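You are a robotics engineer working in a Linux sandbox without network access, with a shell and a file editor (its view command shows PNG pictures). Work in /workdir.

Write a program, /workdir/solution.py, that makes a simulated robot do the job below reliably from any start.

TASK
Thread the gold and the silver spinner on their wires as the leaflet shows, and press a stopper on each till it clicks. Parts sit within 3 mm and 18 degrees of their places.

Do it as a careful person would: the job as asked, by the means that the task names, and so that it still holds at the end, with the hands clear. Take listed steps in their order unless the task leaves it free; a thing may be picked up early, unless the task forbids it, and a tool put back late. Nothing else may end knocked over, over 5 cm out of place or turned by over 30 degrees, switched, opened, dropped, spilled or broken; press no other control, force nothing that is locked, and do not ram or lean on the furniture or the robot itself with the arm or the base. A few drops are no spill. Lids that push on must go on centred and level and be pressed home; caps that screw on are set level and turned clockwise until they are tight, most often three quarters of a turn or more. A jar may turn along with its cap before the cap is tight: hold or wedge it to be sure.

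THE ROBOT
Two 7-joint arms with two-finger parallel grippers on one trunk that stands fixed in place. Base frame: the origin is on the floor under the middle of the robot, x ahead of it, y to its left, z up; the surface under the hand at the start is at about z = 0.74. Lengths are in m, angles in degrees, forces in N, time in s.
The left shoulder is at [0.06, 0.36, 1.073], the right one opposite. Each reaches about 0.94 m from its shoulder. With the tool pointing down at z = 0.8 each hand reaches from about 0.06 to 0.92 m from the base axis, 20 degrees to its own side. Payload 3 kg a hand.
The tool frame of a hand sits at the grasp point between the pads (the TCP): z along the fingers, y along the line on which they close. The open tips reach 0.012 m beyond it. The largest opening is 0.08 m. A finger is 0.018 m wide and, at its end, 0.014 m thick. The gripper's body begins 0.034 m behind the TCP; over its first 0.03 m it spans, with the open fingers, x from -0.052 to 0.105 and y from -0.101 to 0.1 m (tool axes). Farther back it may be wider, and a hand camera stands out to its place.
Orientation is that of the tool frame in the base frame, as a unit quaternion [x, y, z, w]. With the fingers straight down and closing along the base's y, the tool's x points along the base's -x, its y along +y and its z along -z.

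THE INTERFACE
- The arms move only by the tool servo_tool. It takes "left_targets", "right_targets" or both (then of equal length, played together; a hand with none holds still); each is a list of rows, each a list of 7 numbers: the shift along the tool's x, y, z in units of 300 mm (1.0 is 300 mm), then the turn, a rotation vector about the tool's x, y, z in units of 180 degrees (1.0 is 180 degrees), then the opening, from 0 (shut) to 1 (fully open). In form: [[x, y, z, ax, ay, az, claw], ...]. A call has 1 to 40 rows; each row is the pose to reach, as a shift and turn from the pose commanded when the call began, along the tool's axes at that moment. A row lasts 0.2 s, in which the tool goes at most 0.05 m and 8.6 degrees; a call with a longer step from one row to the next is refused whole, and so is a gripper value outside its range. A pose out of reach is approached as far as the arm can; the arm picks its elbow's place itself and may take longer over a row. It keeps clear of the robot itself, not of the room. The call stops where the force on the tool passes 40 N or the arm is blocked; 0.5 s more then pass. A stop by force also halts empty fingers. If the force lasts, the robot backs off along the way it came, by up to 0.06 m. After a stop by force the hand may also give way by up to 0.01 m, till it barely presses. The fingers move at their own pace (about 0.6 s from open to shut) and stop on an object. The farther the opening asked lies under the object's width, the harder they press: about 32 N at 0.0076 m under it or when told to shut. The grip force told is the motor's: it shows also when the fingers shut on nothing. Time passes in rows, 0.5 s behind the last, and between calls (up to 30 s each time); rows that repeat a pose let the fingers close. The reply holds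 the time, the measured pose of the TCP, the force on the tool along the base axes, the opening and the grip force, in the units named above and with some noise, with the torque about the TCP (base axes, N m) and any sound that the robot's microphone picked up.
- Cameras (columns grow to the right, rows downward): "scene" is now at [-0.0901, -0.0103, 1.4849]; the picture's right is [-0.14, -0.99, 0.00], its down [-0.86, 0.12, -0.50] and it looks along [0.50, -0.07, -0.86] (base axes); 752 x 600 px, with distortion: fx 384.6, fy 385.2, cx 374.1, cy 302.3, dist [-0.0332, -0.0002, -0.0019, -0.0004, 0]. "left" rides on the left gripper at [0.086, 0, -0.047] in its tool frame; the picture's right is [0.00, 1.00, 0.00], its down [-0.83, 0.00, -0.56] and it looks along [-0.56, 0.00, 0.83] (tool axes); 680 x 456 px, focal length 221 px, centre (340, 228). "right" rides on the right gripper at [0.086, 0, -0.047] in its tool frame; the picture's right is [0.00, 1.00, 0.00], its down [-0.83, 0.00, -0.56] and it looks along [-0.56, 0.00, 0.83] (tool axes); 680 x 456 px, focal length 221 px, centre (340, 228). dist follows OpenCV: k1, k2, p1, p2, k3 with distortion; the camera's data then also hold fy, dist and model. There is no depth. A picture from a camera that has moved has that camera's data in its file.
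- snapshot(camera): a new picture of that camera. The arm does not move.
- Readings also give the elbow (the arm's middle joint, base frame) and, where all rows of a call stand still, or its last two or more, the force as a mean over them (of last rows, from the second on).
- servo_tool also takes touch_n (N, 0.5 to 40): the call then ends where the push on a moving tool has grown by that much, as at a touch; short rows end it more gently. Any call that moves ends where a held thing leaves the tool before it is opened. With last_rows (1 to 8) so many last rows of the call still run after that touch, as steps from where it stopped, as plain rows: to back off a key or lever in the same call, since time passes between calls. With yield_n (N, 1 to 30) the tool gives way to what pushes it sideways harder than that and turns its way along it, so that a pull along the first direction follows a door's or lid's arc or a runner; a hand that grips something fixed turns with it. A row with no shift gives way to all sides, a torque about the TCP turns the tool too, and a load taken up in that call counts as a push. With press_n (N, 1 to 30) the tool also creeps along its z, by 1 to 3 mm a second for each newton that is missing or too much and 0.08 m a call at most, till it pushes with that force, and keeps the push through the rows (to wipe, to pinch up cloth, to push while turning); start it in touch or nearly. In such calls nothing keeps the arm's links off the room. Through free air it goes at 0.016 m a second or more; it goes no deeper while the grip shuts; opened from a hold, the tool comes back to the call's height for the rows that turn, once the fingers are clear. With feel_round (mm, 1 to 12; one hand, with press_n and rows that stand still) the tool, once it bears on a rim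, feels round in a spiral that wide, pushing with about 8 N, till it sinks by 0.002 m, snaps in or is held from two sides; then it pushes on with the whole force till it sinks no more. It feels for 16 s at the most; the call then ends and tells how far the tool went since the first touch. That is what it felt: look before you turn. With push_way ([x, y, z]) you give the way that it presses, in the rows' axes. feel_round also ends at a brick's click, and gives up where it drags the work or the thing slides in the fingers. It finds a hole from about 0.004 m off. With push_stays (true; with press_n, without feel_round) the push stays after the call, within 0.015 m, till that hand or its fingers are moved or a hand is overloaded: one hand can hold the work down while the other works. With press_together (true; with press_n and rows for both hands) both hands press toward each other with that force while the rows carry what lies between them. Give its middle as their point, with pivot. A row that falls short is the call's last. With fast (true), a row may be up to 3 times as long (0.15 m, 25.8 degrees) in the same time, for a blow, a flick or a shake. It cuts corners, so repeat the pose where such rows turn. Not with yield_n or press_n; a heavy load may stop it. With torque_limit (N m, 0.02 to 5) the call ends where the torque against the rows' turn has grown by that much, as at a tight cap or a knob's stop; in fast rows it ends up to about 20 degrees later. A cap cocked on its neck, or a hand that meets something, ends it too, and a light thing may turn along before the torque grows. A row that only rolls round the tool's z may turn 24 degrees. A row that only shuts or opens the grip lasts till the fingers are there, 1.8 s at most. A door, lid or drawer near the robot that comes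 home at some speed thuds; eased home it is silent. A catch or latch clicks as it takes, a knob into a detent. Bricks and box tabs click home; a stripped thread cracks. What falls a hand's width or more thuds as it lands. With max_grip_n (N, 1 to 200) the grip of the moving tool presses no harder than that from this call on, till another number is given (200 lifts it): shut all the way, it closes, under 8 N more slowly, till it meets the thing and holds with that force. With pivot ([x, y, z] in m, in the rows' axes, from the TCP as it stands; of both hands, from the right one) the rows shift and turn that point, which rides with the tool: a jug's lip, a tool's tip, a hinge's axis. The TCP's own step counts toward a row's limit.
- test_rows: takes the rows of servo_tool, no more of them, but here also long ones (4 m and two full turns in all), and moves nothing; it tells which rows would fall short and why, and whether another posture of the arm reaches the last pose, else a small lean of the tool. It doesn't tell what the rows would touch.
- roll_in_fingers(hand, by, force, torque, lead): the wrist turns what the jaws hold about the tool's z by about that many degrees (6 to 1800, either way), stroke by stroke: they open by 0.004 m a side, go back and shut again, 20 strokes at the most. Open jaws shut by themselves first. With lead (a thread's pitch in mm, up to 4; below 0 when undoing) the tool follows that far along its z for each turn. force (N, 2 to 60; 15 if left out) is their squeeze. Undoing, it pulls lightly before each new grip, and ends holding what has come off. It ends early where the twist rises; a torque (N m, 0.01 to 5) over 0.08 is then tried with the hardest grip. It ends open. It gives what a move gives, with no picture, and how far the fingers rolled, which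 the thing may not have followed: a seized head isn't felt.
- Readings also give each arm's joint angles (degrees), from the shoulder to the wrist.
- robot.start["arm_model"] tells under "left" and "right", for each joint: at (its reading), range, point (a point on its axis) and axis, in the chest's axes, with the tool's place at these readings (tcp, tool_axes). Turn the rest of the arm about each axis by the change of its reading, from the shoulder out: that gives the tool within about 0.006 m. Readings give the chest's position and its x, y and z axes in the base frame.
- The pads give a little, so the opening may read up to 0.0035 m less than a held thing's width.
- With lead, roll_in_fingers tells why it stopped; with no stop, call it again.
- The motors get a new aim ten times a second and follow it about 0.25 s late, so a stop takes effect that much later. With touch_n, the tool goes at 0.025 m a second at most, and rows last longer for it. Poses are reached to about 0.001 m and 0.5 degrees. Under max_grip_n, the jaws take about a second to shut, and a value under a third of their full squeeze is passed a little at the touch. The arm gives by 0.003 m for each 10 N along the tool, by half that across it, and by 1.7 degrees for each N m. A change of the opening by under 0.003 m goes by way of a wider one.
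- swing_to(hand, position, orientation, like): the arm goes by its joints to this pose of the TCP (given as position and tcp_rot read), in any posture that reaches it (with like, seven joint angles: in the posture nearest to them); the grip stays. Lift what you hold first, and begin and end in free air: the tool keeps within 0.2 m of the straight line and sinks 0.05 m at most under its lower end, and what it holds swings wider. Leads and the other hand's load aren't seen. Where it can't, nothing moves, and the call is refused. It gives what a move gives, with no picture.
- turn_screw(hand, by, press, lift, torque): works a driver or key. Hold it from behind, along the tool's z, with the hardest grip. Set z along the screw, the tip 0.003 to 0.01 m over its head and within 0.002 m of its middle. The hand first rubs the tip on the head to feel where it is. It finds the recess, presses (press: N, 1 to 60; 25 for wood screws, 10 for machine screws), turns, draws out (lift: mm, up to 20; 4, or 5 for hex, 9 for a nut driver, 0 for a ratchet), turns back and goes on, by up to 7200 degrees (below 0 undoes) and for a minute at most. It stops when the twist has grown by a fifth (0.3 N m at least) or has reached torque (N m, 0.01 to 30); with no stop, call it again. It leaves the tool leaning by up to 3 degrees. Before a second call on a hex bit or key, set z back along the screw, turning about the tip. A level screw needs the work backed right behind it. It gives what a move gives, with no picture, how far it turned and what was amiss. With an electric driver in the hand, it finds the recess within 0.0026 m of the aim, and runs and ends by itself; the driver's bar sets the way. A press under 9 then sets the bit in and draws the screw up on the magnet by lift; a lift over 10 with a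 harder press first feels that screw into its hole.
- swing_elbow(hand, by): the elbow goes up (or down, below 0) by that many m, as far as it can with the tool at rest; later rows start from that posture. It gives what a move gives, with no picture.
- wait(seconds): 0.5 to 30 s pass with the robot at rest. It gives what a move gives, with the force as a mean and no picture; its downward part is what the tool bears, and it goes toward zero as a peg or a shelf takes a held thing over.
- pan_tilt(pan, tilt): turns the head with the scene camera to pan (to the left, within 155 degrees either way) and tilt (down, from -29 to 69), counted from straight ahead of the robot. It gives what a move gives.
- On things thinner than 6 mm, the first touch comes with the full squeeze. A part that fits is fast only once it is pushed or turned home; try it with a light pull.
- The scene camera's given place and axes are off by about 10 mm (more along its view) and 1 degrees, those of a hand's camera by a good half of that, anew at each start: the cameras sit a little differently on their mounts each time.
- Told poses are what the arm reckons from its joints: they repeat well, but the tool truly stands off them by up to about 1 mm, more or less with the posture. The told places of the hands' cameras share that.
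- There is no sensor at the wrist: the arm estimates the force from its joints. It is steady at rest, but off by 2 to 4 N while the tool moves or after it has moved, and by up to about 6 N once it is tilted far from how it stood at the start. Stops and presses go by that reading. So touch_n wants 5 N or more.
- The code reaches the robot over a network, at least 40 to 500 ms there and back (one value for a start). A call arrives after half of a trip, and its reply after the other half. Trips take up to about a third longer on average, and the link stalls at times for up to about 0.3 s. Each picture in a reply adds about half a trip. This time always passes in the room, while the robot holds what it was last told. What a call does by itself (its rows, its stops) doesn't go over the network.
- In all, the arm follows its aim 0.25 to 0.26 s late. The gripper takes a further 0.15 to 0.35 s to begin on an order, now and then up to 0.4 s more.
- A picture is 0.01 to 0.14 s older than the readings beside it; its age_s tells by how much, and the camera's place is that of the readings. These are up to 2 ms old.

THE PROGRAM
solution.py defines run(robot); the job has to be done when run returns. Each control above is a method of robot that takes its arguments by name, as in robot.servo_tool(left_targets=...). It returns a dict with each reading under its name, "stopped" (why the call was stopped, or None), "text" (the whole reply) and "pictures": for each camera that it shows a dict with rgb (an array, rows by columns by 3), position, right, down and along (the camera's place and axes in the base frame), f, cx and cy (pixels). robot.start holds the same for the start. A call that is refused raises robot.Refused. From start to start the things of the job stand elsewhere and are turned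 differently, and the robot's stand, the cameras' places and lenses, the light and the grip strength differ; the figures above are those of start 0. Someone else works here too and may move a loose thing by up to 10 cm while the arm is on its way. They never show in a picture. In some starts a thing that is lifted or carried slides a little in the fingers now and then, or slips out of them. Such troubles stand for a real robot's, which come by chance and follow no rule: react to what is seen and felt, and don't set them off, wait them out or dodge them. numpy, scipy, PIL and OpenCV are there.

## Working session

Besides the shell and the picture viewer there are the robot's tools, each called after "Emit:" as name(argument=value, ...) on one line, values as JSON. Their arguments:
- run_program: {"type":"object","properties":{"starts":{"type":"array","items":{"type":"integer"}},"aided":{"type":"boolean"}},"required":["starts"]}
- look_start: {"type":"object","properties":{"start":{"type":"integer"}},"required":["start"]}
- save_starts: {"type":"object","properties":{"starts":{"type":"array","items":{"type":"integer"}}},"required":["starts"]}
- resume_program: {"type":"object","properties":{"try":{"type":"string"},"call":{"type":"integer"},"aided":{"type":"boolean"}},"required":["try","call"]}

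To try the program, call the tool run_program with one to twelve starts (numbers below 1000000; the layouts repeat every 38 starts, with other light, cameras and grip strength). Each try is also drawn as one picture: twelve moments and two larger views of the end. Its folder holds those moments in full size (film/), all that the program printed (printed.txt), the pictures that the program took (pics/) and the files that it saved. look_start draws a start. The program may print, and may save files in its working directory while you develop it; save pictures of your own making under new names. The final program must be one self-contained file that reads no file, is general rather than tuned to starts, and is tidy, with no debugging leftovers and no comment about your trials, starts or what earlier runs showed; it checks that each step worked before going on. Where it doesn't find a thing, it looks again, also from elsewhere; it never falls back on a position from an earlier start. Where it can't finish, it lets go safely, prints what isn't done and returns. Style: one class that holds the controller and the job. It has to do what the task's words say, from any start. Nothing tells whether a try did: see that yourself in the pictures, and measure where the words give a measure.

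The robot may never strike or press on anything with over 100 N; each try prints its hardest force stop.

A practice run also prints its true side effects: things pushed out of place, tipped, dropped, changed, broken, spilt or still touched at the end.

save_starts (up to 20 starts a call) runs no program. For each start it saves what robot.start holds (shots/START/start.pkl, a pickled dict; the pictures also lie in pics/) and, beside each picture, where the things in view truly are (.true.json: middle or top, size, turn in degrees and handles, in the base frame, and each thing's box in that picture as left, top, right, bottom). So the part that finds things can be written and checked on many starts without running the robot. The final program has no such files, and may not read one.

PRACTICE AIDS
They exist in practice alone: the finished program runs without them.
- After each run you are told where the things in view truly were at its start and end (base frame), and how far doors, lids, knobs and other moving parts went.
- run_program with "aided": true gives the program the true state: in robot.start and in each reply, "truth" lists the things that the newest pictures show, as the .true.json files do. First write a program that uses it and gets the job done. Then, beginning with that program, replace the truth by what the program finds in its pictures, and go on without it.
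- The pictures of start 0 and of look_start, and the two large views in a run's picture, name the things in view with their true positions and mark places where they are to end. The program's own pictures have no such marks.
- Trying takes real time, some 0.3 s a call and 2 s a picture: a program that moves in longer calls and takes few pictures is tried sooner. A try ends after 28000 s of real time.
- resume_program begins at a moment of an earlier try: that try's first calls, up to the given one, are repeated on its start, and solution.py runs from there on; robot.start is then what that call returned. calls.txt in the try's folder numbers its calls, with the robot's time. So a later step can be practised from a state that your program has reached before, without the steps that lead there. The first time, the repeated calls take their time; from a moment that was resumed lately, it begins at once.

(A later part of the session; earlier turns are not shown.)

```bash
cd /workdir; cat src/60_plan.py; cat src/52_relief.py; cat dev/jig9.py; cat dev/lib.py
```

```text
# ---------------------------------------------------------------- planning grips
# A grip is the tool's pose in a part's frame. Costs have no unit: about 1 is a slight drawback.

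UNFIT = 25.0
GAPS = {7 * MM: 0.0, 3 * MM: 1.5}
FINGER = np.vstack([grid([-9, 9], [0, 20], [12]) * MM, sparse(block((-9, 0, -34), (9, 20, 12), 2.6))])
UPPER_HAND = sparse(np.vstack([
    block((-22, -102, -125), (22, 102, -34), 10), block((-52, -18, -85), (-28, 18, -45), 10),
    block((70, -13, -87), (110, 13, -43), 10), block((25, -13, -95), (70, 13, -65), 10),
    block((-25, -100, -170), (25, 0, -130), 13), drum(47, -300, -100, 13)]))
FOREARM = sparse(np.vstack([block((-52, -125, -160), (52, 55, 0), 21), drum(52, -125, 55, 21)[:, [0, 2, 1]]]))


def fingers(inner, outer):
    """Points on the room that the fingers take up between two openings."""
    x, y, z = FINGER.T
    y = inner / 2 + y / (20 * MM) * ((outer - inner) / 2 + np.interp(z, [-34 * MM, 12 * MM], [28 * MM, 14 * MM]))
    return np.column_stack([x, y, z, x, -y, z]).reshape(-1, 3)


def wrist_of(hand, tools):
    """Frames in the wrist, with y along its hinge and z along the forearm, for the posture with the elbow up."""
    along = tools[..., :3, 2]
    flange = place_of(tools) - 0.207 * along - shoulder(hand)
    wrist = 0.9 * flange
    for _ in range(3):
        reach, level = np.clip(length(wrist), 0.15, 0.719)[..., None], unit(np.cross(wrist, Z))
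        dip = 12 * DEG + np.arccos((reach ** 2 + 0.393 ** 2 - 0.327 ** 2) / (2 * 0.393 * reach))
        forearm = np.cos(dip) * unit(wrist) + np.sin(dip) * np.cross(unit(wrist), level)
        straight = np.interp(dot(along, forearm), [0.6, 0.85], [0, 0.5])[..., None]
        offset = unit(np.cross(np.cross(along, forearm) + straight * level, along))
        wrist = flange - 0.088 * offset
    hinge = np.cross(along, offset)
    return pose(shoulder(hand) + wrist, np.stack([np.cross(hinge, forearm), hinge, forearm], -1))


def excess(value, easy, hard):
    """A cost that is 0 up to an easy value and 4 at a hard one."""
    return 4 * np.maximum((value - easy) / (hard - easy), 0) ** 2


def strain(hand, tools):
    """The cost of the postures that tool poses take."""
    wrists = wrist_of(hand, tools)
    out, hinge = place_of(wrists) - shoulder(hand), wrists[..., :3, 1]
    roll = np.arctan2(dot(hinge, tools[..., :3, 0]), dot(hinge, tools[..., :3, 1])) / DEG
    twist = np.abs((roll - 45 * SIDE[hand]) % 360 - 180)
    return (sum(excess(length(out), *span) for span in ((0.35, 0.27), (0.5, 1.1), (0.695, 0.717), (0.717, 0.72)))
            + excess(twist, 45, 400) + excess(twist, 125, 152)
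            + excess(angle_between(hinge, np.cross(out, Z)), 70 * DEG, 125 * DEG)
            + excess(angle_between(wrists[..., :3, 2], tools[..., :3, 2]), 35 * DEG, -25 * DEG)
            + excess(-SIDE[hand] * np.arctan2(out[..., 1], out[..., 0]), 40 * DEG, 65 * DEG))


def crowding(hand, tools, jaws, reliefs, count=None):
    """The cost of how near the hand comes to things, or a lower bound on it from so many points of each piece."""
    tips, upper = apply(tools, jaws[:count]), apply(tools, UPPER_HAND[:count])
    under_arm = headroom(reliefs[14], apply(wrist_of(hand, tools), FOREARM[:count]))
    return (excess(headroom(reliefs[1], tips), 1.6 * MM, 0.4 * MM)
            + np.minimum(excess(headroom(reliefs[3], tips), 0.5 * MM, -MM), 3)
            + excess(headroom(reliefs[6], upper), 5 * MM, 2 * MM)
            + np.minimum(excess(headroom(reliefs[14], upper), 10 * MM, 0), 2)
            + excess(under_arm, 20 * MM, 5 * MM) + excess(under_arm, 5 * MM, 2.5 * MM))


def walled_off(hand, tools, reliefs):
    """For which tool poses the hand or the forearm is so deep in something that a shift by a few millimetres won't help."""
    return np.minimum(headroom(reliefs[1], apply(tools, UPPER_HAND)),
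                      headroom(reliefs[6], apply(wrist_of(hand, tools), FOREARM))) < -12 * MM


def worst(costs):
    """For each of some options, the highest cost along its path."""
    return costs.max(tuple(range(1, costs.ndim)))


def best_stance(hand, tools, costs, width, reliefs, limit=UNFIT):
    """The cheapest of some tool poses, or paths, with the jaws about a part of that width; None if all pass the limit."""
    best = None
    for gap, gap_cost in GAPS.items():
        jaws, some = fingers(width - MM, width + 2 * gap), np.flatnonzero(costs + gap_cost < limit)
        if not len(some):
            break
        bounds = costs[some] + gap_cost + worst(crowding(hand, tools[some], jaws, reliefs, 60))
        for bound, index in sorted(zip(bounds, some)):
            if bound >= limit:
                break
            cost = costs[index] + gap_cost + crowding(hand, tools[index], jaws, reliefs).max()
            if cost < limit:
                limit = cost
                best = Record(hand=hand, cost=cost, index=index, tool=tools[index], opening=width + 2 * gap)
    return best


def best_sweep(tips, costs, width, reliefs, aversion):
    """The best plan to take the fingertips of either hand along one of some paths, with the tool at any lean; or None."""
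    leans = square(32, 8)
    paths = np.vstack(pose(place_of(tips), rotation(leans * DEG)[:, None, None] @ turn_of(tips)) @ pose(-12 * MM * Z))
    costs = np.add.outer(length(leans) / 8, costs).ravel()
    stances = [best_stance(hand, paths, costs + worst(strain(hand, paths) + aversion(hand, paths)), width, reliefs)
               for hand in SIDE]
    best = min(filter(None, stances), key=lambda stance: stance.cost, default=None)
    return best and Record(hand=best.hand, path=best.tool, pick=altered(best, tool=best.tool[0]), place=Record(tool=best.tool[-1]))


def bumps(hand, tools, opening, relief):
    """How many points of the hand, its load and the forearm come too near to the relief at these tool poses."""
    body = np.vstack([UPPER_HAND, block((-30, -15 - opening / 2 / MM, 0), (30, 15 + opening / 2 / MM, 40), 15)])
    return sum(np.count_nonzero(clearances(relief, points) < 15 * MM)
               for points in (apply(tools, body), apply(wrist_of(hand, tools), FOREARM)))


def plan_route(hand, start, goal, opening, relief):
    """Waypoints from one tool pose to another: straight up, across as high as need be, and straight down."""
    routes = []
    for detour, level in itertools.product(([], [own_side(hand, *HOME)]), spaced(min(start[2, 3], goal[2, 3]), 1.1, 0.025)):
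        first, last = (shifted(end, max(level - end[2, 3], 0) * Z) for end in (start, goal))
        stops = [first, *(pose(place_of(via), turn_of(end)) for via in detour for end in (first, last)), last]
        across = np.vstack([way(hand, one, other, 0.015) for one, other in itertools.pairwise(stops)])
        routes.append((bumps(hand, across, opening, relief), stops + [goal]))
        if routes[-1][0] == 0:
            break
    return min(routes, key=lambda route: route[0])[1]


def hold(poses, width, spins=(0,), waist=0.0, leaf=np.empty((0, 3))):
    """A way to hold a part: the poses that it can be taken to have, its width between the pads, and the
    tool's possible spins about them."""
    return Record(poses=np.reshape(poses, (-1, 4, 4)), width=width, spins=spins, waist=waist, leaf=leaf)


def both_ways(most, step):
    return np.add.outer([0, 180], spaced(-most, most, step)).ravel()


def spun_round(frame, step=15):
    """A frame turned about its z in even steps, beginning with its y level."""
    return frame @ pose(turn=spun(np.arctan2(frame[2, 1], frame[2, 0]) / DEG + np.arange(0, 360, step)))


def true_hold(sighting):
    """The hold across the bore, which threading needs."""
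    sort, frames = sighting.sort, spun_round(sighting.pose)
    if sort.family == "blade":
        return hold(sighting.pose, 2 * sort.radius, both_ways(40, 10), leaf=sort.leaf)
    if sort.family == "bead":
        frames = np.vstack([frames, frames @ pose(turn=FINGERS_DOWN)])
    return hold(frames, 2 * sort.radius, waist=sort.waist)


def rough_holds(sighting):
    """Holds that are only good for laying a part elsewhere; their poses are about upright, whatever the part's is."""
    sort, frame = sighting.sort, true_hold(sighting).poses[0]
    middle = pose(apply(frame, sort.waist * Z), spun(yaw_of(frame)))
    if sort.family == "blade":
        middle = pose(place_of(frame), rotation(np.arctan2(frame[1, 0], frame[0, 0]) * Z))
        return [hold(rolled, 2 * sort.radius + 2 * MM, both_ways(40, 10), leaf=apply(inverse(rolled) @ frame, sort.leaf))
                for rolled in middle @ pose(MM * Z, rotation(np.outer([0, -13, 13], DEG * X)))]
    if sort.family == "body" and abs(frame[2, 2]) < 0.7:
        return [hold(middle, 2 * sort.radius + 2 * MM, both_ways(40, 10))]
    radius = sort.radius if abs(frame[2, 2]) > 0.95 else min(sort.extent, sort.radius + 3 * MM)
    return [hold(spun_round(pose(place_of(frame)), 7.5), 2 * radius)]


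def leaf_hold(blade):
    """A rough hold across a blade's leaf, at the height of its lower edge."""
    edges = apply(blade.pose, LEAF_WAIST + np.outer([-0.5, 0.5], LEAF_WIDTH * Y))
    return hold(pose([*edges.mean(0)[:2], edges[:, 2].min()], spun(yaw_of(blade.pose))), LEAF_WIDTH, both_ways(20, 5))


def righting_tilt(part):
    """The degrees by which to tilt a roughly held part, so that it comes to lie better than it did."""
    if nearest_rest(part.sort, part.pose)[0] < 2:
        return 0
    return 90 if part.sort.family == "stopper" else -35


def pinches(leaf, grip):
    x, y, z = apply(inverse(grip), leaf).T
    return np.any((np.abs(x) < 9.5 * MM) & (z < 12.5 * MM) & (np.abs(y) > 3.5 * MM))


def lean_of(tools):
    return angle_between(tools[..., :3, 2], -Z) / DEG


def plan_carry(holds, reliefs, goal, aversion, limit=5):
    """The best hand and grip to bring a part from among the reliefs to one of a goal's poses, or None.

    A goal has poses, their costs and its own reliefs; aversion(hand, tools) gives further costs.
    """
    offsets = grid(spaced(-6, 6, 1.5), [0], spaced(3, 9, 1))
    offset_costs = (offsets[:, 0] / 4) ** 2 + ((offsets[:, 2] - 4) / 3.5) ** 2
    best = None
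    for held, hand in itertools.product(holds, sorted(SIDE, key=lambda hand: -SIDE[hand] * holds[0].poses[0, 1, 3])):
        spin, pitch = grid(held.spins, spaced(-100, 100, 10)).T
        grips = pose(held.waist * Z, attitude(spin, pitch))
        grip_costs = np.add.outer(6 * np.sin(spin * DEG) ** 2, offset_costs)
        picks, places = held.poses @ grips[:, None], goal.poses @ grips[:, None]
        pick_costs = (strain(hand, picks) + aversion(hand, picks) + excess(lean_of(picks), 42, 55)
                      + excess(np.abs(picks[..., 2, 1]), 0, 0.4))
        pick_costs[pick_costs < limit] += UNFIT * walled_off(hand, picks[pick_costs < limit], reliefs)
        place_costs = strain(hand, places) + aversion(hand, places) + excess(lean_of(places), 0, 110) + goal.costs
        bounds = grip_costs[..., None] + (pick_costs + place_costs.min(1)[:, None])[:, None]
        options = np.argwhere(bounds < limit)
        tools = picks[options[:, 0], options[:, 2]] @ pose(-offsets[options[:, 1]] * MM)
        jaws = fingers(held.width - MM, held.width + 2 * min(GAPS))
        bounds = bounds[tuple(options.T)] + crowding(hand, tools, jaws, reliefs, 20)
        for n in np.argsort(bounds):
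            g, k, p = options[n]
            grip, spare = grips[g] @ pose(-offsets[k] * MM), limit - grip_costs[g, k]
            if bounds[n] >= 0.9 * limit:
                break
            if pinches(held.leaf, grip):
                continue
            pick = best_stance(hand, tools[[n]], pick_costs[g, [p]], held.width, reliefs, spare - place_costs[g].min())
            place = pick and best_stance(hand, goal.poses @ grip, place_costs[g], held.width, goal.reliefs,
                                         spare - pick.cost)
            if place:
                limit = grip_costs[g, k] + pick.cost + place.cost
                best = Record(hand=hand, grip=grip, width=held.width, pick=pick, place=place, cost=limit)
    return best if best or limit == UNFIT else plan_carry(holds, reliefs, goal, aversion, UNFIT)


def wire_goal(jig, wire, step, reliefs):
    """Where a part may be let go on its wire. A blade had best point outward at once."""
    sort, seat = STEPS[step][wire], seat_height(step)
    lowest = max(seat + 1.5 * MM, WIRE_TIP - 26 * MM)
    heights = [seat] if sort.family == "stopper" else np.arange(lowest, WIRE_TIP - sort.half, 4 * MM)[:4]
    height, spin = grid(heights, np.arange(-165, 181, 15)).T
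    costs = (height - height[0]) / (12 * MM) + (sort.family == "blade") * (spin != 0) * (5 + np.abs(spin) / 60)
    return Record(poses=on_wire(jig, wire, height, spin), costs=costs, reliefs=reliefs, heights=height, spins=spin)


def plan_swing(hub, spin, reliefs, aversion):
    """A plan to swing a blade that is so many degrees from its pose at a hub back toward it, as far as one sweep can."""
    for most in (90, 45, 20):
        aim, plans = spin - np.clip(spin, -most, most), []
        arc = hub @ pose(turn=spun(spaced(spin, aim - FORK_LAG * np.sign(spin), 5)))
        for cost, (fork, width) in enumerate(FORKS):
            if plan := best_sweep(arc @ pose(fork, attitude([0, 180]))[:, None], [cost] * 2, width, reliefs, aversion):
                plans.append(altered(plan, spin=aim, width=width))
        if plans:
            return min(plans, key=lambda plan: plan.pick.cost)
    return None


def table_goal(bench, reliefs, near, height, tilt):
    """Poses at that height and tilt over a free patch of the table, in easy reach and not far from a place."""
    room = cv2.distanceTransform(np.uint8(reliefs[1] == 0), cv2.DIST_L2, 5) * MM
    spots = grid(spaced(max(0.42, bench.table[0, 3] - 0.3), 0.68, 0.01), spaced(-0.35, 0.25, 0.01), [TABLE + height])
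    spot = spots[np.argmax(np.minimum(room[cells(spots)], 0.08) - 0.05 * length(spots - near))]
    return Record(poses=pose(spot, spun(np.arange(0, 360, 15)) @ rotation(tilt * DEG * Y)), costs=0, reliefs=reliefs)


# ---------------------------------------------------------------- the bench as a relief
# A relief holds, for each square millimetre of the floor plan, how many millimetres things rise over the table.

RELIEF_ORIGIN, RELIEF_SIZE, WALL = np.array([0.0, -0.9]), (1300, 1800), 255
PIN, COLLAR = turned([(1.3, 0), (0, 0)]), turned([(4, 15), (0, 15)])


def cells(points):
    index = np.clip(np.rint((points[..., :2] - RELIEF_ORIGIN) / MM).astype(np.int32), 0, np.subtract(RELIEF_SIZE, 1))
    return index[..., 0], index[..., 1]


def heaped(relief, clouds):
    """The relief with clouds of points heaped on it."""
    relief = relief.copy()
    for points in clouds:
        np.maximum.at(relief, cells(points), np.uint8(np.clip(np.rint((points[..., 2] - TABLE) / MM), 0, WALL)))
    return relief


def clearances(relief, points):
    level = relief[cells(points)]
    return points[..., 2] - TABLE - np.where(level == WALL, 1.0, level * MM)


def headroom(relief, points):
    """How far the lowest of some points is over the relief."""
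    return clearances(relief, points).min(-1)


def peg_tops(bench):
    return np.vstack([apply(board, PEGS * [mirror, 1, 1] * MM) for board, mirror in zip(bench.boards, (-1, 1))])


def ground_of(bench):
    """The relief of all that a part can lie on; beside and behind the table it is walled."""
    relief = np.full(RELIEF_SIZE, WALL, np.uint8)
    corners = apply(bench.table, [(-1.2, -0.6, 0), (0.4, -0.6, 0), (0.4, 0.6, 0), (-1.2, 0.6, 0)])
    cv2.fillConvexPoly(relief, np.transpose(cells(corners)[::-1]).astype(np.int32), 0)
    sheet = block((-212, 0, 0), (212, 0, 320), 0.7) @ np.array([X, Y, LEAFLET_UP])
    return heaped(relief, [apply(bench.leaflet, sheet), apply(bench.jig, block((-100, -37.5, 25), (100, 37.5, 25), 0.7)),
                           apply(np.array(bench.boards), block((-100, -90, 9), (100, 90, 9), 0.7)),
                           COLLAR + peg_tops(bench)[:, None] * [1, 1, 0] + TABLE * Z])


def with_jig(bench, jig):
    return altered(bench, jig=jig, ground=ground_of(altered(bench, jig=jig)))


def obstacles(bench, clouds, wires=(0, 1)):
    """Reliefs of the bench with its pegs, wires and further clouds, widened by each of the hand's margins."""
    tops = peg_tops(bench)[:, None]
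    posts = tops[tops[:, 0, 2] > TABLE + 50 * MM] + turned([(3.5, -14), (0, -14)])
    chucks = [apply(on_wire(bench.jig, wire, CHUCK_TOP), turned([(9.5, 0), (0, 0)])) for wire in (0, 1)]
    tips = [apply(on_wire(bench.jig, wire, WIRE_TIP), PIN) for wire in wires]
    relief = heaped(bench.ground, [PIN + tops, posts, *chucks, *tips, *clouds])
    return {margin: cv2.dilate(relief, cv2.getStructuringElement(cv2.MORPH_ELLIPSE, (2 * margin + 1,) * 2))
            for margin in (1, 3, 6, 14)}


exec(open('/workdir/dev/lib.py').read())
for key in sys.argv[1:]:
    b,f,C,cnt=get(key); R=obstacles(b,C+[cloud_of(f)]+stack_clouds(b.jig,cnt)); print(key)
    for touch in b.jig@JIG_TOUCHES:
        o=[]
        for width,yaws in ((MM,90),(MM,15),(.064,15)):
            t0=time.time(); back,yaw=grid([14,20,26],np.arange(0,360,yaws)).T; off=[0] if width<.01 else [-.046,.046]
            tips=(touch@pose(np.outer(-back*MM,X),attitude(yaw))@pose(np.outer(off,Y))[:,None]).reshape(-1,4,4)
            p=best_sweep(tips[:,None],np.tile(back/20,len(off)),width,R,NOAV)
            o.append('%-28s'%('NONE' if not p else '%s c%.1f l%.0f y%.0f'%(p.hand[0],p.pick.cost,lean_of(p.pick.tool),yaw_of(p.pick.tool)))+'%.1fs'%(time.time()-t0))
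        print('  ',np.rint(place_of(touch)[:2]*1e3),np.round(touch[:2,0],1),*o,flush=True)
import sys,glob,pickle,time,os
sys.path.insert(0,'/workdir/dev')
from mont import *
from truth import truth
for f in sorted(glob.glob('/workdir/src/[0-8]*.py')): exec(compile(open(f).read(),f,'exec'))
np.set_printoptions(precision=2,suppress=True,linewidth=200)
def draw(view,items,centre=None,r=40,s=5,gam=.65,ry=None):
    ry=ry or r
    if centre is None: centre=place_of(items[0][1])
    c=np.rint(np.clip(project(view,centre)[0],-500,1500))
    im=np.ascontiguousarray(crop(view.rgb,c[0],c[1],r,s,ry,gam=gam))
    for (form,P),col in zip(items,[(0,255,0),(0,200,255),(255,255,0)]*9):
        m=match(form,P[None],view,.8); px=project(view,m.points[0])[0]
        for q,sh,su in zip(px,m.shown[0],m.support[0]):
            if sh: cv2.circle(im,tuple(np.rint(((q-c+[r,ry]+.5)*s-.5)*16).astype(int).tolist()),20,col if su>.3 else (255,0,0),-1,cv2.LINE_AA,4)
    return im
def label(im,t):
    im=np.ascontiguousarray(im)
    for k,l in enumerate(str(t).split('\n')): cv2.putText(im,l,(3,13+14*k),0,.42,(255,255,0),1,cv2.LINE_AA)
    return im
def mk(rgb,cam):
    h=np.ones((456,680),bool); h[3:-3,3:-3]=0
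    return Record(rgb=rgb,camera=cam,f=220.8,centre=np.array([339.5,227.5]),hidden=h,edges=None)
def fit_dims(maker,q,groups,sd,slack=[.01]*3+[.3]*3,widths=(2,2,1.5,1.5,1,1,.8,.8,.7,.7)):
    """groups: list of [pose, views]"""
    q=np.array(q,float); q0=q.copy(); n=len(q); sd=np.broadcast_to(sd,n)
    for wd in widths:
        H=np.diag(1/sd**2); b=-(q-q0)/sd**2; keep=[]
        f=maker(q); fs=[maker(q+d*1e-3) for d in np.eye(n)]
        for g in groups:
            A=[]
            for v in g[1]:
                m=match(f,g[0][None],v,wd); p=m.pull[0]; pts=m.points[0]
                Jq=np.array([((outline(k,g[0][None],place_of(v.camera))[0][0]-pts)*p*1e3).sum(1) for k in fs]).T
                A.append(np.c_[p,np.cross(pts-place_of(g[0]),p),Jq,m.miss[0]]*m.support[0][:,None]**.5)
            A=np.vstack(A); N=A.T@A; Pi=np.linalg.inv(N[:6,:6]+np.diag(1/np.maximum(g[2] if len(g)>2 else slack,1e-6)**2))
            S=N[6:,6:]-N[6:,:6]@Pi@N[:6,6:]; H+=S[:-1,:-1]; b+=S[:-1,-1]; keep.append((Pi,N))
        d=np.linalg.solve(H,b); q+=d
        for g,(Pi,N) in zip(groups,keep):
            s=Pi@(N[:6,-1]-N[:6,6:-1]@d); g[0]=pose(place_of(g[0])+s[:3],rotation(s[3:])@turn_of(g[0]))
    print('q',q,'sd',np.sqrt(np.diag(np.linalg.inv(H)))*.4)
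    return q
def tilt(P): return angle_between(P[:3,2],Z)/DEG
def pic(rgb,cam): return dict(rgb=rgb,position=cam[:3,3],right=cam[:3,0],down=cam[:3,1],along=cam[:3,2],f=220.8,cx=340,cy=228)
def p6(M): return np.r_[place_of(M)*1e3,rotation_vector(turn_of(M))/DEG]
S12=[0,3,4,6,7,11,15,16,21,22,25,29]
NOM=pose([.086,0,-.047],rotation(np.array([-26.79,-26.79,87.06])*DEG))
def survey(s,C=None):
    L=pickle.load(open(f'/workdir/runs/009_start{s}/log.pkl','rb')); C=pickle.load(open('/workdir/dev/cal9b.pkl','rb')) if C is None else C
    off={h:np.mean([place_of(l[4])-place_of(l[3]@inverse(NOM)) for l in L if l[0]==h],0) for h in SIDE}
    return [make_view(pic(l[2],l[3]),shifted(l[3]@inverse(NOM),off[l[0]]),C.get((s,l[0]),NOM),l[5]) for l in L]
def run8():
    x=np.array([-0.16,6.05,2.35,0.18,0.03,0.02]); C=pickle.load(open('/workdir/dev/cal9b.pkl','rb'))[0,'right']
    W={'a':.035,'b':.035,'done':.035,'body':.035}
    return [make_view(pic(l[1],l[2]),l[3],C,W.get(l[0],.0146 if i<17 else .0108)) for i,l in enumerate(pickle.load(open('/workdir/runs/008_start0/log.pkl','rb')))]
import warnings; warnings.simplefilter('ignore',RuntimeWarning)
KIND={k.name:k for st in STEPS for k in st}
def kind_of(t): return KIND[t['name'].replace('spinner ','').replace('wire ','grey ')]
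def parts_truth(s): return [t for t in truth(s%38) if 'board' not in t['name'] and 'jig' not in t['name']]
def scene(s):
    V=survey(s); b=pickle.load(open('/workdir/dev/bench9.pkl','rb'))[s]
    for i,v in enumerate(V): v.rgb=np.clip(v.rgb*b.gain['right' if i<8 else 'left'],0,255).astype('u1')
    return V,b
def true_sighting(t,V,b,n=4):
    k=kind_of(t); c=np.array(t['centre']); near=nearest_windows(V,c,45*MM,n,b.ground)
    return sight(k,c,near,b,3*MM+k.extent/4),near
def stack_clouds(jig,counts): return [cloud_of(Record(sort=STEPS[k][w],pose=on_wire(jig,w,seat_height(k)))) for w in (0,1) for k in range(counts[w])]
def pitch_of(T): return np.arctan2(T[2,0],-T[2,2])/DEG
def describe(p): return 'NONE' if not p else '%s c%.1f(%.1f,%.1f) p%d>%d w%d o%s'%(p.hand[0],p.cost,p.pick.cost,p.place.cost,round(pitch_of(p.pick.tool)),round(pitch_of(p.place.tool)),p.width*1e3,np.rint(place_of(inverse(p.grip))[::2]*1e3))
def topview(b,L,f,r=60,tool=None,op=None,txt=''):
    R=obstacles(b,[cloud_of(g) for g in L if g is not f])[1]; im=cv2.applyColorMap(np.uint8(np.minimum(np.sqrt(R.astype(float))*25,255)),cv2.COLORMAP_BONE)[...,::-1].copy()
    im[cells(cloud_of(f))]=(255,200,0); im[cells(apply(f.pose,f.sort.core))]=(255,0,0)
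    if tool is not None: p=fingers(op,op); im[cells(apply(tool,p[p[:,2]>0]))]=(0,255,0)
    c=cells(place_of(f.pose)); return label(cv2.resize(im[c[0]-r:c[0]+r,c[1]-r:c[1]+r][::-1,::-1],(240,240),interpolation=0),txt)
def case(s):
    b=pickle.load(open('dev/bench9.pkl','rb'))[s]; b.ground=ground_of(b); return b,[Record(sort=KIND[n],pose=P) for n,P in pickle.load(open('dev/loose9.pkl','rb'))[s]]
def records(d):
    with open(glob.glob(f'/workdir/runs/{d}/log.pkl')[0],'rb') as f:
        while f.peek(1): yield pickle.load(f)
def as_sighting(a): return a and Record(sort=KIND[a[0]],pose=a[1],rating=.5)
def shots(d,by=None):
    for t,n,k in records(d):
        if t!='shot' or by and k['by'] not in by.split(): continue
        r=Record(**k,n=n,run=d); p={**r.picture}; p['rgb']=np.uint8(np.minimum(cv2.imdecode(p['rgb'],1)*r.gains[r.hand],255)); r.view=make_view(p,r.tool,r.mounts[r.hand],r.width)
        r.held=as_sighting(r.held); r.loose=[as_sighting(a) for a in r.loose]; r.stacks=[[as_sighting(a) for a in s] for s in r.stacks]; r.bench=r.bench and Record(**r.bench); yield r
def true_of(r,sort,near):
    c=[t for t in r.truth if t['name'].replace('spinner ','').replace('wire ','grey ')==sort.name]
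    return min(c,key=lambda t:length(near-t['centre'])) if c else None
def run_scene(d):
    R=[]
    for r in shots(d,'survey'):
        R.append(r)
        if len(R)==16: break
    k=next(k for t,n,k in records(d) if k['bench']); b=Record(**k['bench']); b.ground=ground_of(b); V=[]; T={}
    for r in R:
        p={**r.picture}; p['rgb']=np.uint8(np.minimum(cv2.imdecode(p['rgb'],1)*k['gains'][r.hand],255)); V.append(make_view(p,r.tool,k['mounts'][r.hand],r.width))
        for t in r.truth:
            if t['name'].split()[-1] in ('bead','body','blade','stopper'): T[t['name'],'stopper' in t['name'] and tuple(np.round(t['centre'],2))]=t
    return V,b,list(T.values())
def case(s):
    b,L=pickle.load(open(f'/workdir/dev/cases/{s}.pkl','rb')); b=Record(**b); b.ground=ground_of(b); return b,[as_sighting(a) for a in L]
def save_case(s,b,F): pickle.dump(({k:v for k,v in vars(b).items() if k!='ground'},[(f.sort.name,f.pose) for f in F]),open(f'/workdir/dev/cases/{s}.pkl','wb'))
def views_of(s):
    return scene(s)[0] if s in S12 else run_scene(os.path.basename(glob.glob(f'/workdir/runs/01[578]_start{s}')[0]))[0]
def hard_case(key):
    """bench, part, other clouds, stack counts"""
    s,name=key.split(':')[:2]
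    if '_' in s:
        k=next(k for t,n,k in records(s) if t=='shot' and n>=int(key.split(':')[2])); b=Record(**k['bench']); b.ground=ground_of(b); L=[as_sighting(a) for a in k['loose']]
    else: b,L=case(int(s))
    f=max([f for f in L if f.sort.name.startswith(name)],key=lambda f:f.pose[0,3]); step=next(k for k,st in enumerate(STEPS) if any(f.sort is d for d in st))
    C=[cloud_of(g) for g in L if g is not f and (any(g.sort is d for st in STEPS[step+1:] for d in st) or g.sort is STEPS[step][1] and step<6)]
    return b,f,C,[step+(f.sort is STEPS[step][1]),step]
def hcase(s,name):
    b,L,cnt=pickle.load(open(f'/workdir/dev/cases/h{s}.pkl','rb')); b=Record(**b); b.ground=ground_of(b); L=[as_sighting(a) for a in L]
    f=[f for f in L if f.sort.name.startswith(name)][-1]
    return b,f,L,obstacles(b,[cloud_of(g) for g in L if g is not f]+stack_clouds(b.jig,cnt))
def parts_of(hand,T,jaws,R):
    tips,upper=apply(T,jaws),apply(T,UPPER_HAND); w=wrist_of(hand,T)
    return 'strain %.1f reach %.0f tips %.1f upper %.1f arm %.1f'%(strain(hand,T),length(place_of(w)-shoulder(hand))*1e3,headroom(R[1],tips)*1e3,headroom(R[6],upper)*1e3,headroom(R[14],apply(w,FOREARM))*1e3)
def get(key):
    if key[0]=='h':
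        s,name=key[1:].split(':'); b,L,cnt=pickle.load(open(f'/workdir/dev/cases/h{s}.pkl','rb')); b=Record(**b); b.ground=ground_of(b); L=[as_sighting(a) for a in L]
        f=[f for f in L if f.sort.name.startswith(name)][-1]; return b,f,[cloud_of(g) for g in L if g is not f],cnt
    return hard_case(key)
NOAV=lambda h,t:np.zeros(t.shape[:-2])
```

```bash
cd /workdir; cp -r src old/src_031; cat src/10_head.py; cat dev/trace.py; cat dev/sub.py; cat dev/rep.py; cat dev/jig7.py
```

```text
"""Threads the gold and the silver pike spinner on the jig's wires and caps them.

All lengths are in metres and all poses are 4 x 4 matrices in the base frame,
unless a name or a docstring says otherwise.
"""
import itertools
from types import SimpleNamespace as Record

import cv2
import numpy as np
from scipy import ndimage
from scipy.optimize import least_squares
from scipy.spatial.transform import Rotation

MM = 1e-3
DEG = np.pi / 180
X, Y, Z = np.eye(3)
TABLE = 0.74


# ---------------------------------------------------------------- geometry

def dot(a, b):
    return np.einsum("...i,...i->...", a, b)


def length(vector):
    return np.sqrt(dot(vector, vector))


def unit(vector):
    return vector / (length(vector)[..., None] + 1e-12)


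def rotation(vector):
    return Rotation.from_rotvec(vector).as_matrix()


def spun(degrees):
    """Turns about z."""
    return rotation(np.multiply.outer(degrees, DEG * Z))


def yawed_rolled_tilted(degrees):
    return Rotation.from_euler("ZXY", degrees * DEG).as_matrix()


def rotation_vector(matrix):
    return Rotation.from_matrix(matrix).as_rotvec()


def angle_between(a, b):
    return np.arccos(np.clip(dot(unit(a), unit(b)), -1, 1))


def pose(place=(0, 0, 0), turn=np.eye(3)):
    """One pose, or a batch of them if the place or the turn is a batch."""
    place, turn = np.asarray(place, float), np.asarray(turn, float)
    result = np.zeros(np.broadcast_shapes(place.shape[:-1], turn.shape[:-2]) + (4, 4))
    result[..., :3, :3], result[..., :3, 3], result[..., 3, 3] = turn, place, 1
    return result


def place_of(frame):
    return frame[..., :3, 3]


def turn_of(frame):
    return frame[..., :3, :3]


def yaw_of(frame):
    """The degrees by which a frame's y is turned about the vertical."""
    return np.arctan2(-frame[..., 0, 1], frame[..., 1, 1]) / DEG


def transposed(matrices):
    return np.ascontiguousarray(np.swapaxes(matrices, -1, -2))


def inverse(frame):
    return np.linalg.inv(frame)


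def apply(frame, points):
    """Carries a point or rows of points out of a frame, or out of each of a batch."""
    points = np.asarray(points, float)
    if points.ndim == 1:
        return turn_of(frame) @ points + place_of(frame)
    return points @ transposed(turn_of(frame)) + place_of(frame)[..., None, :]


def shifted(frame, shift):
    return pose(place_of(frame) + shift, turn_of(frame))


def altered(record, **changes):
    return Record(**{**vars(record), **changes})


def grid(*axes):
    return np.stack(np.meshgrid(*axes, indexing="ij"), -1).reshape(-1, len(axes))


def spaced(low, high, step):
    return np.linspace(low, high, 1 + int(np.ceil(np.linalg.norm(np.subtract(high, low)) / step)))


def square(half, step):
    """Points that fill a level square."""
    return grid(*[spaced(-half, half, step)] * 2, [0])




# ---- development tracing (not part of the final program)
import sys,pickle,time,functools,traceback,warnings
warnings.simplefilter('ignore',RuntimeWarning)
np.set_printoptions(precision=1,suppress=True,linewidth=200)
cv2.setNumThreads(1)
_LIMIT=1300; _J=None; _shots=[]; _n=[0]; _truth={}
def _log(*a): print('%4d %5.0f'%(_n[0],_J.reading['time_s'] if _J else 0),*a,flush=True)
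def _p(P): return '%s t%.0f y%.0f'%(place_of(P)*1e3,angle_between(P[:3,2],Z)/DEG,np.arctan2(P[1,0],P[0,0])/DEG)
def _true(sort,near):
    c=[t for t in _truth.get('now',[]) if t['name'].replace('spinner ','').replace('wire ','grey ')==sort.name]
    return min(c,key=lambda t:length(near-t['centre'])) if c else None
def _err(s,T=np.eye(4)):
    m=apply(T,middle_of(s)); t=_true(s.sort,m)
    return ' TRUE err %s t%d y%d'%((m-t['centre'])@turn_of(T)*1e3,t['tilt'],t['yaw']) if t else ''
def _wrap(name,say,cls=None):
    f=getattr(cls,name) if cls else globals()[name]
    @functools.wraps(f)
    def g(*a,**k):
        t0=time.process_time(); r=f(*a,**k); m=say(r,*a,**k)
        if m: _log(name,m,'(%.0fs)'%(time.process_time()-t0) if time.process_time()-t0>3 else '')
        return r
    setattr(cls,name,g) if cls else globals().__setitem__(name,g)
def _pitch(T): return round(np.arctan2(T[2,0],-T[2,2])/DEG)
def _dump(tag,**k): pickle.dump((tag,_n[0],k),open('log.pkl','ab'))
def _ss(s): return (s.sort.name,s.pose)
def _state(J): return dict(mounts=J.mounts,gains=J.gains,hand=J.hand,opening=J.opening,surveys=J.surveys,bench=J.bench and {k:v for k,v in vars(J.bench).items() if k!='ground'},loose=[_ss(s) for s in J.loose],stacks=[[_ss(s) for s in st] for st in J.stacks],held=J.held and _ss(J.held))
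_wrap('plan_carry',lambda p,*a:'NONE' if not p else '%s c%.1f(%.1f,%.1f) p%d>%d w%d o%s'%(p.hand[0],p.cost,p.pick.cost,p.place.cost,_pitch(p.pick.tool),_pitch(p.place.tool),p.width*1e3,place_of(inverse(p.grip))[::2]*1e3))
_wrap('plan_push',lambda p,part,*a:'NONE' if not p else '%s c%.1f o%d lean%.0f by %s -> %s'%(p.hand[0],3*p.pick.cost,p.pick.opening*1e3,lean_of(p.pick.tool),place_of(p.place.tool-p.pick.tool)[:2]*1e3,_p(pushed(part,np.array([[p.pick.tool,p.place.tool]]),p.pick.opening,.5)[0,-1])))
_wrap('plan_shove',lambda p,*a:'NONE' if not p else '%s c%.1f to %s'%(p.hand[0],3*p.pick.cost,_p(p.target)))
_wrap('plan_nudge',lambda p,b,*a:sys._getframe(2).f_code.co_name=='plan' and _p(b.jig)+(' NONE' if not p else ' %s c%.1f lean%.0f to %s'%(p.hand[0],p.pick.cost,lean_of(p.pick.tool),_p(p.jig))))
_wrap('moved_board',lambda p,b,*a:p is not None and _p(b)+' -> '+_p(p)+str([(t['centre'],t['yaw']) for t in _truth['now'] if 'board' in t['name']]))
_wrap('plan_swing',lambda p,h,s,*a:'NONE' if not p else '%s c%.1f lean%.0f %.0f>%.0f'%(p.hand[0],p.pick.cost,lean_of(p.pick.tool),s,p.spin))
_wrap('choose_plan',lambda p,*a:p.deed!='thread' and '%s %.1f'%(p.deed,p.cost),SpinnerJob)
_wrap('sight',lambda s,k,c,V,*a:sys._getframe(2).f_code.co_name=='observe' and '%.2f/%.2f b%.2f %s%s'%(s.rating,rated(s.sort,s.pose,V[-1:]).rating,bore_evidence(s.sort,s.pose[None],V)[0],_p(s.pose),_err(s)))
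_wrap('sight_on_wire',lambda s,step,w,*a:'%s %.2f dz%.1f %s%s'%(s.sort.name,s.rating,(s.pose[2,3]-TABLE-seat_height(step))*1e3,_p(s.pose),_err(s)))
_wrap('sight_in_hand',lambda s,h,*a:'%.2f moved %s turned %s%s'%(s.rating,(place_of(s.pose)-place_of(h.pose))*1e3,rotation_vector(turn_of(s.pose)@turn_of(h.pose).T)/DEG,_err(s,_J.tool())))
_wrap('find_parts',lambda F,W,*a:'%d of %d '%(len(F),len(W))+' '.join('%s:%.2f'%(f.sort.name[:4],f.rating) for f in F if f.rating<.45))
_wrap('place_jig',lambda r,J,jig:_p(jig),SpinnerJob)
_wrap('fit_jig',lambda r,J,v:'%s %.2f %s'%(r,score(J.jig_form(),J.bench.jig[None],v)[0],_p(J.bench.jig)),SpinnerJob)
_wrap('can_reach',lambda r,*a:not r and 'NO',SpinnerJob)
_wrap('set_jaws',lambda r,J,o,**k:not o and 'width %.1f F%s'%(J.read('gripper_width')*1e3,J.read('wrist_force')),SpinnerJob)
class _Robot:
    def __init__(s,r): s.r=r; s.start=r.start; s.Refused=r.Refused; s.track=[]
    def __getattr__(s,name):
        def f(**k):
            r=getattr(s.r,name)(**k); _n[0]+=1
            if name=='snapshot':
                _truth['now']=r.get('truth',[]); p=r['pictures'][k['camera']]; fr=sys._getframe(1); fr=fr.f_back if fr.f_code.co_name=='look' else fr
                _dump('shot',by=fr.f_code.co_name,picture={**p,'rgb':cv2.imencode('.png',p['rgb'])[1]},tool=_J.tool(),width=_J.read('gripper_width'),truth=_truth['now'],**_state(_J))
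            elif name=='servo_tool':
                s.track.append((r[_J.hand+'_position'][2]*1e3,r[_J.hand+'_wrist_force']))
                if r['stopped'] or r.get('heard'): _log('  !',(r['stopped'] or '').replace('the force on the tool','F').split(';')[0][11:75],r.get('heard'),np.array(r[_J.hand+'_position'])*1e3,r[_J.hand+'_wrist_force'])
            elif name=='test_rows' and 'short' in r['text']: _log('  ',r['text'][:150])
            return r
        return f
_creep=SpinnerJob.creep
def _c(J,*a,**k):
    J.robot.track=[]; r=_creep(J,*a,**k); T=J.robot.track; _log('creep',r,' '.join('%.1f:%.0f/%.0f'%(z,f[2]-T[0][1][2],length(np.subtract(f,T[0][1])[:2])) for z,f in T)); return r
SpinnerJob.creep=_c
_add=SpinnerJob.add_part
def _a(J,wire):
    if _n[0]>_LIMIT: raise LookupError('dev limit')
    _log('=====',STEPS[len(J.stacks[wire])][wire].name); _dump('state',time=J.reading['time_s'],at=J.reading['left_position']+J.reading['right_position'],**_state(J)); return _add(J,wire)
SpinnerJob.add_part=_a
def _restore(J,k):
    K={s.name:s for st in STEPS for s in st}; S=lambda a:Record(sort=K[a[0]],pose=a[1],rating=.5)
    J.mounts,J.gains,J.hand,J.opening,J.surveys=k['mounts'],k['gains'],k['hand'],k['opening'],k['surveys']
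    J.bench=Record(**k['bench']); J.place_jig(J.bench.jig); J.loose=[S(a) for a in k['loose']]; J.stacks=tuple([S(a) for a in st] for st in k['stacks']); J.held=k['held'] and S(k['held'])
def _records(path):
    with open(path,'rb') as f:
        while f.peek(1): yield pickle.load(f)
def _main(J): J.run()
def run(robot):
    global _J
    if 'arm_model' not in robot.start or robot.start.get('time_s',9)>1: robot.start={**robot.wait(seconds=.5),'pictures':pickle.load(open('/workdir/shots/0/start.pkl','rb'))['pictures']}
    out=sys.stdout; sys.stdout=open('out.txt','w'); _J=J=SpinnerJob(_Robot(robot))
    try:
        if robot.start['time_s']>1:
            import glob
            at=robot.start['left_position']+robot.start['right_position']
            C=[(length(np.subtract(k['at'],at)),n,k) for d in open('/workdir/dev/resume.txt').read().split() for t,n,k in _records(f'/workdir/runs/{d}/log.pkl') if t=='state']
            d,_n[0],k=min(C,key=lambda c:c[0]); _log('resumed',d); _restore(J,k)
        _main(J)
    except Exception: print(traceback.format_exc()); print('CRASH',traceback.format_exc()[-300:],file=out)
    finally: _log('END cpu %.0f'%time.process_time(),[len(s) for s in J.stacks]); _dump('state',time=J.reading['time_s'],at=J.reading['left_position']+J.reading['right_position'],**_state(J)); sys.stdout=out
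def sub(f,a,b):
    import glob
    f=glob.glob(f'/workdir/src/{f}*')[0] if f[0].isdigit() else f
    s=open(f).read(); assert s.count(a)==1,(f,a,s.count(a)); open(f,'w').write(s.replace(a,b))

def cut(f,a,b,new):
    import glob
    f=glob.glob(f'/workdir/src/{f}*')[0] if f[0].isdigit() else f
    s=open(f).read(); assert s.count(a)==1,(f,a,s.count(a)); i=s.index(a); j=s.index(b,i+1) if b else len(s); open(f,'w').write(s[:i]+new+s[j:])
exec(open('/workdir/dev/lib.py').read())
import re
for d in sorted(sum((glob.glob('runs/'+a+'*') for a in sys.argv[1:]),[])):
    L=open(d+'/out.txt').read().split('\n'); o=[]; cur=''; 
    for l in L:
        if '=====' in l:
            name=l.split('===== ')[1]
            if name==cur and 'stop' not in name: o.append('again %s@%s'%(name,l.split()[0]))
            cur=name; n=l.split()[0]
        elif l.startswith(('Setback','Not','Trace')) or 'Error' in l: o.append('[%s] %s'%(n,l.replace('Setback: ','')[:110]))
        elif ' END ' in l: o.insert(0,' '.join(l.split()))
    dz=[float(x) for x in re.findall(r' dz(\S+)',' '.join(L))]
    print(d[5:],'; '.join(o),'| NO',sum('can_reach NO' in l for l in L),'miss',sum('creep False' in l for l in L),'dz %.1f..%.1f'%(min(dz+[0]),max(dz+[0])))
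exec(open('/workdir/dev/lib.py').read())
for key in sys.argv[1:]:
    if key=='44':
        b,P,C=pickle.load(open('dev/p44.pkl','rb')); b=Record(**b); b.ground=ground_of(b); f=Record(sort=KIND['pink bead'],pose=P); C=C[:2]; cnt=[6,5]
    else: b,f,C,cnt=hard_case(key)
    def RA(without=None,jig=None): c=with_jig(b,jig); return obstacles(c,C+stack_clouds(jig,cnt)+[cloud_of(f)]*(without is None))
    G=table_goal(b,RA(jig=b.jig),place_of(f.pose),.02,0); t0=time.time(); av=lambda h,t:0
    p=plan_shove(f,G,b,np.zeros(3),RA,av); print(key,p and ('%.1f'%(3*p.pick.cost),place_of(p.target-b.jig)*1e3),'%.0fs'%(time.time()-t0),flush=True); jig=b.jig
    while p and (s:=plan_nudge(altered(b,jig=jig),p.target,RA(jig=jig),av)):
        print('   ',s.hand,'c%.1f lean %.0f at'%(s.pick.cost,lean_of(s.pick.tool)),np.rint(apply(inverse(jig),apply(s.pick.tool,12*MM*Z))*1e3),'yaw %.0f'%(yaw_of(s.pick.tool)),'by',np.rint(place_of(s.place.tool-s.pick.tool)*1e3)); jig=s.jig
    if p: print('   then',describe(plan_carry(rough_holds(f),RA(f,jig),G,av)))
```

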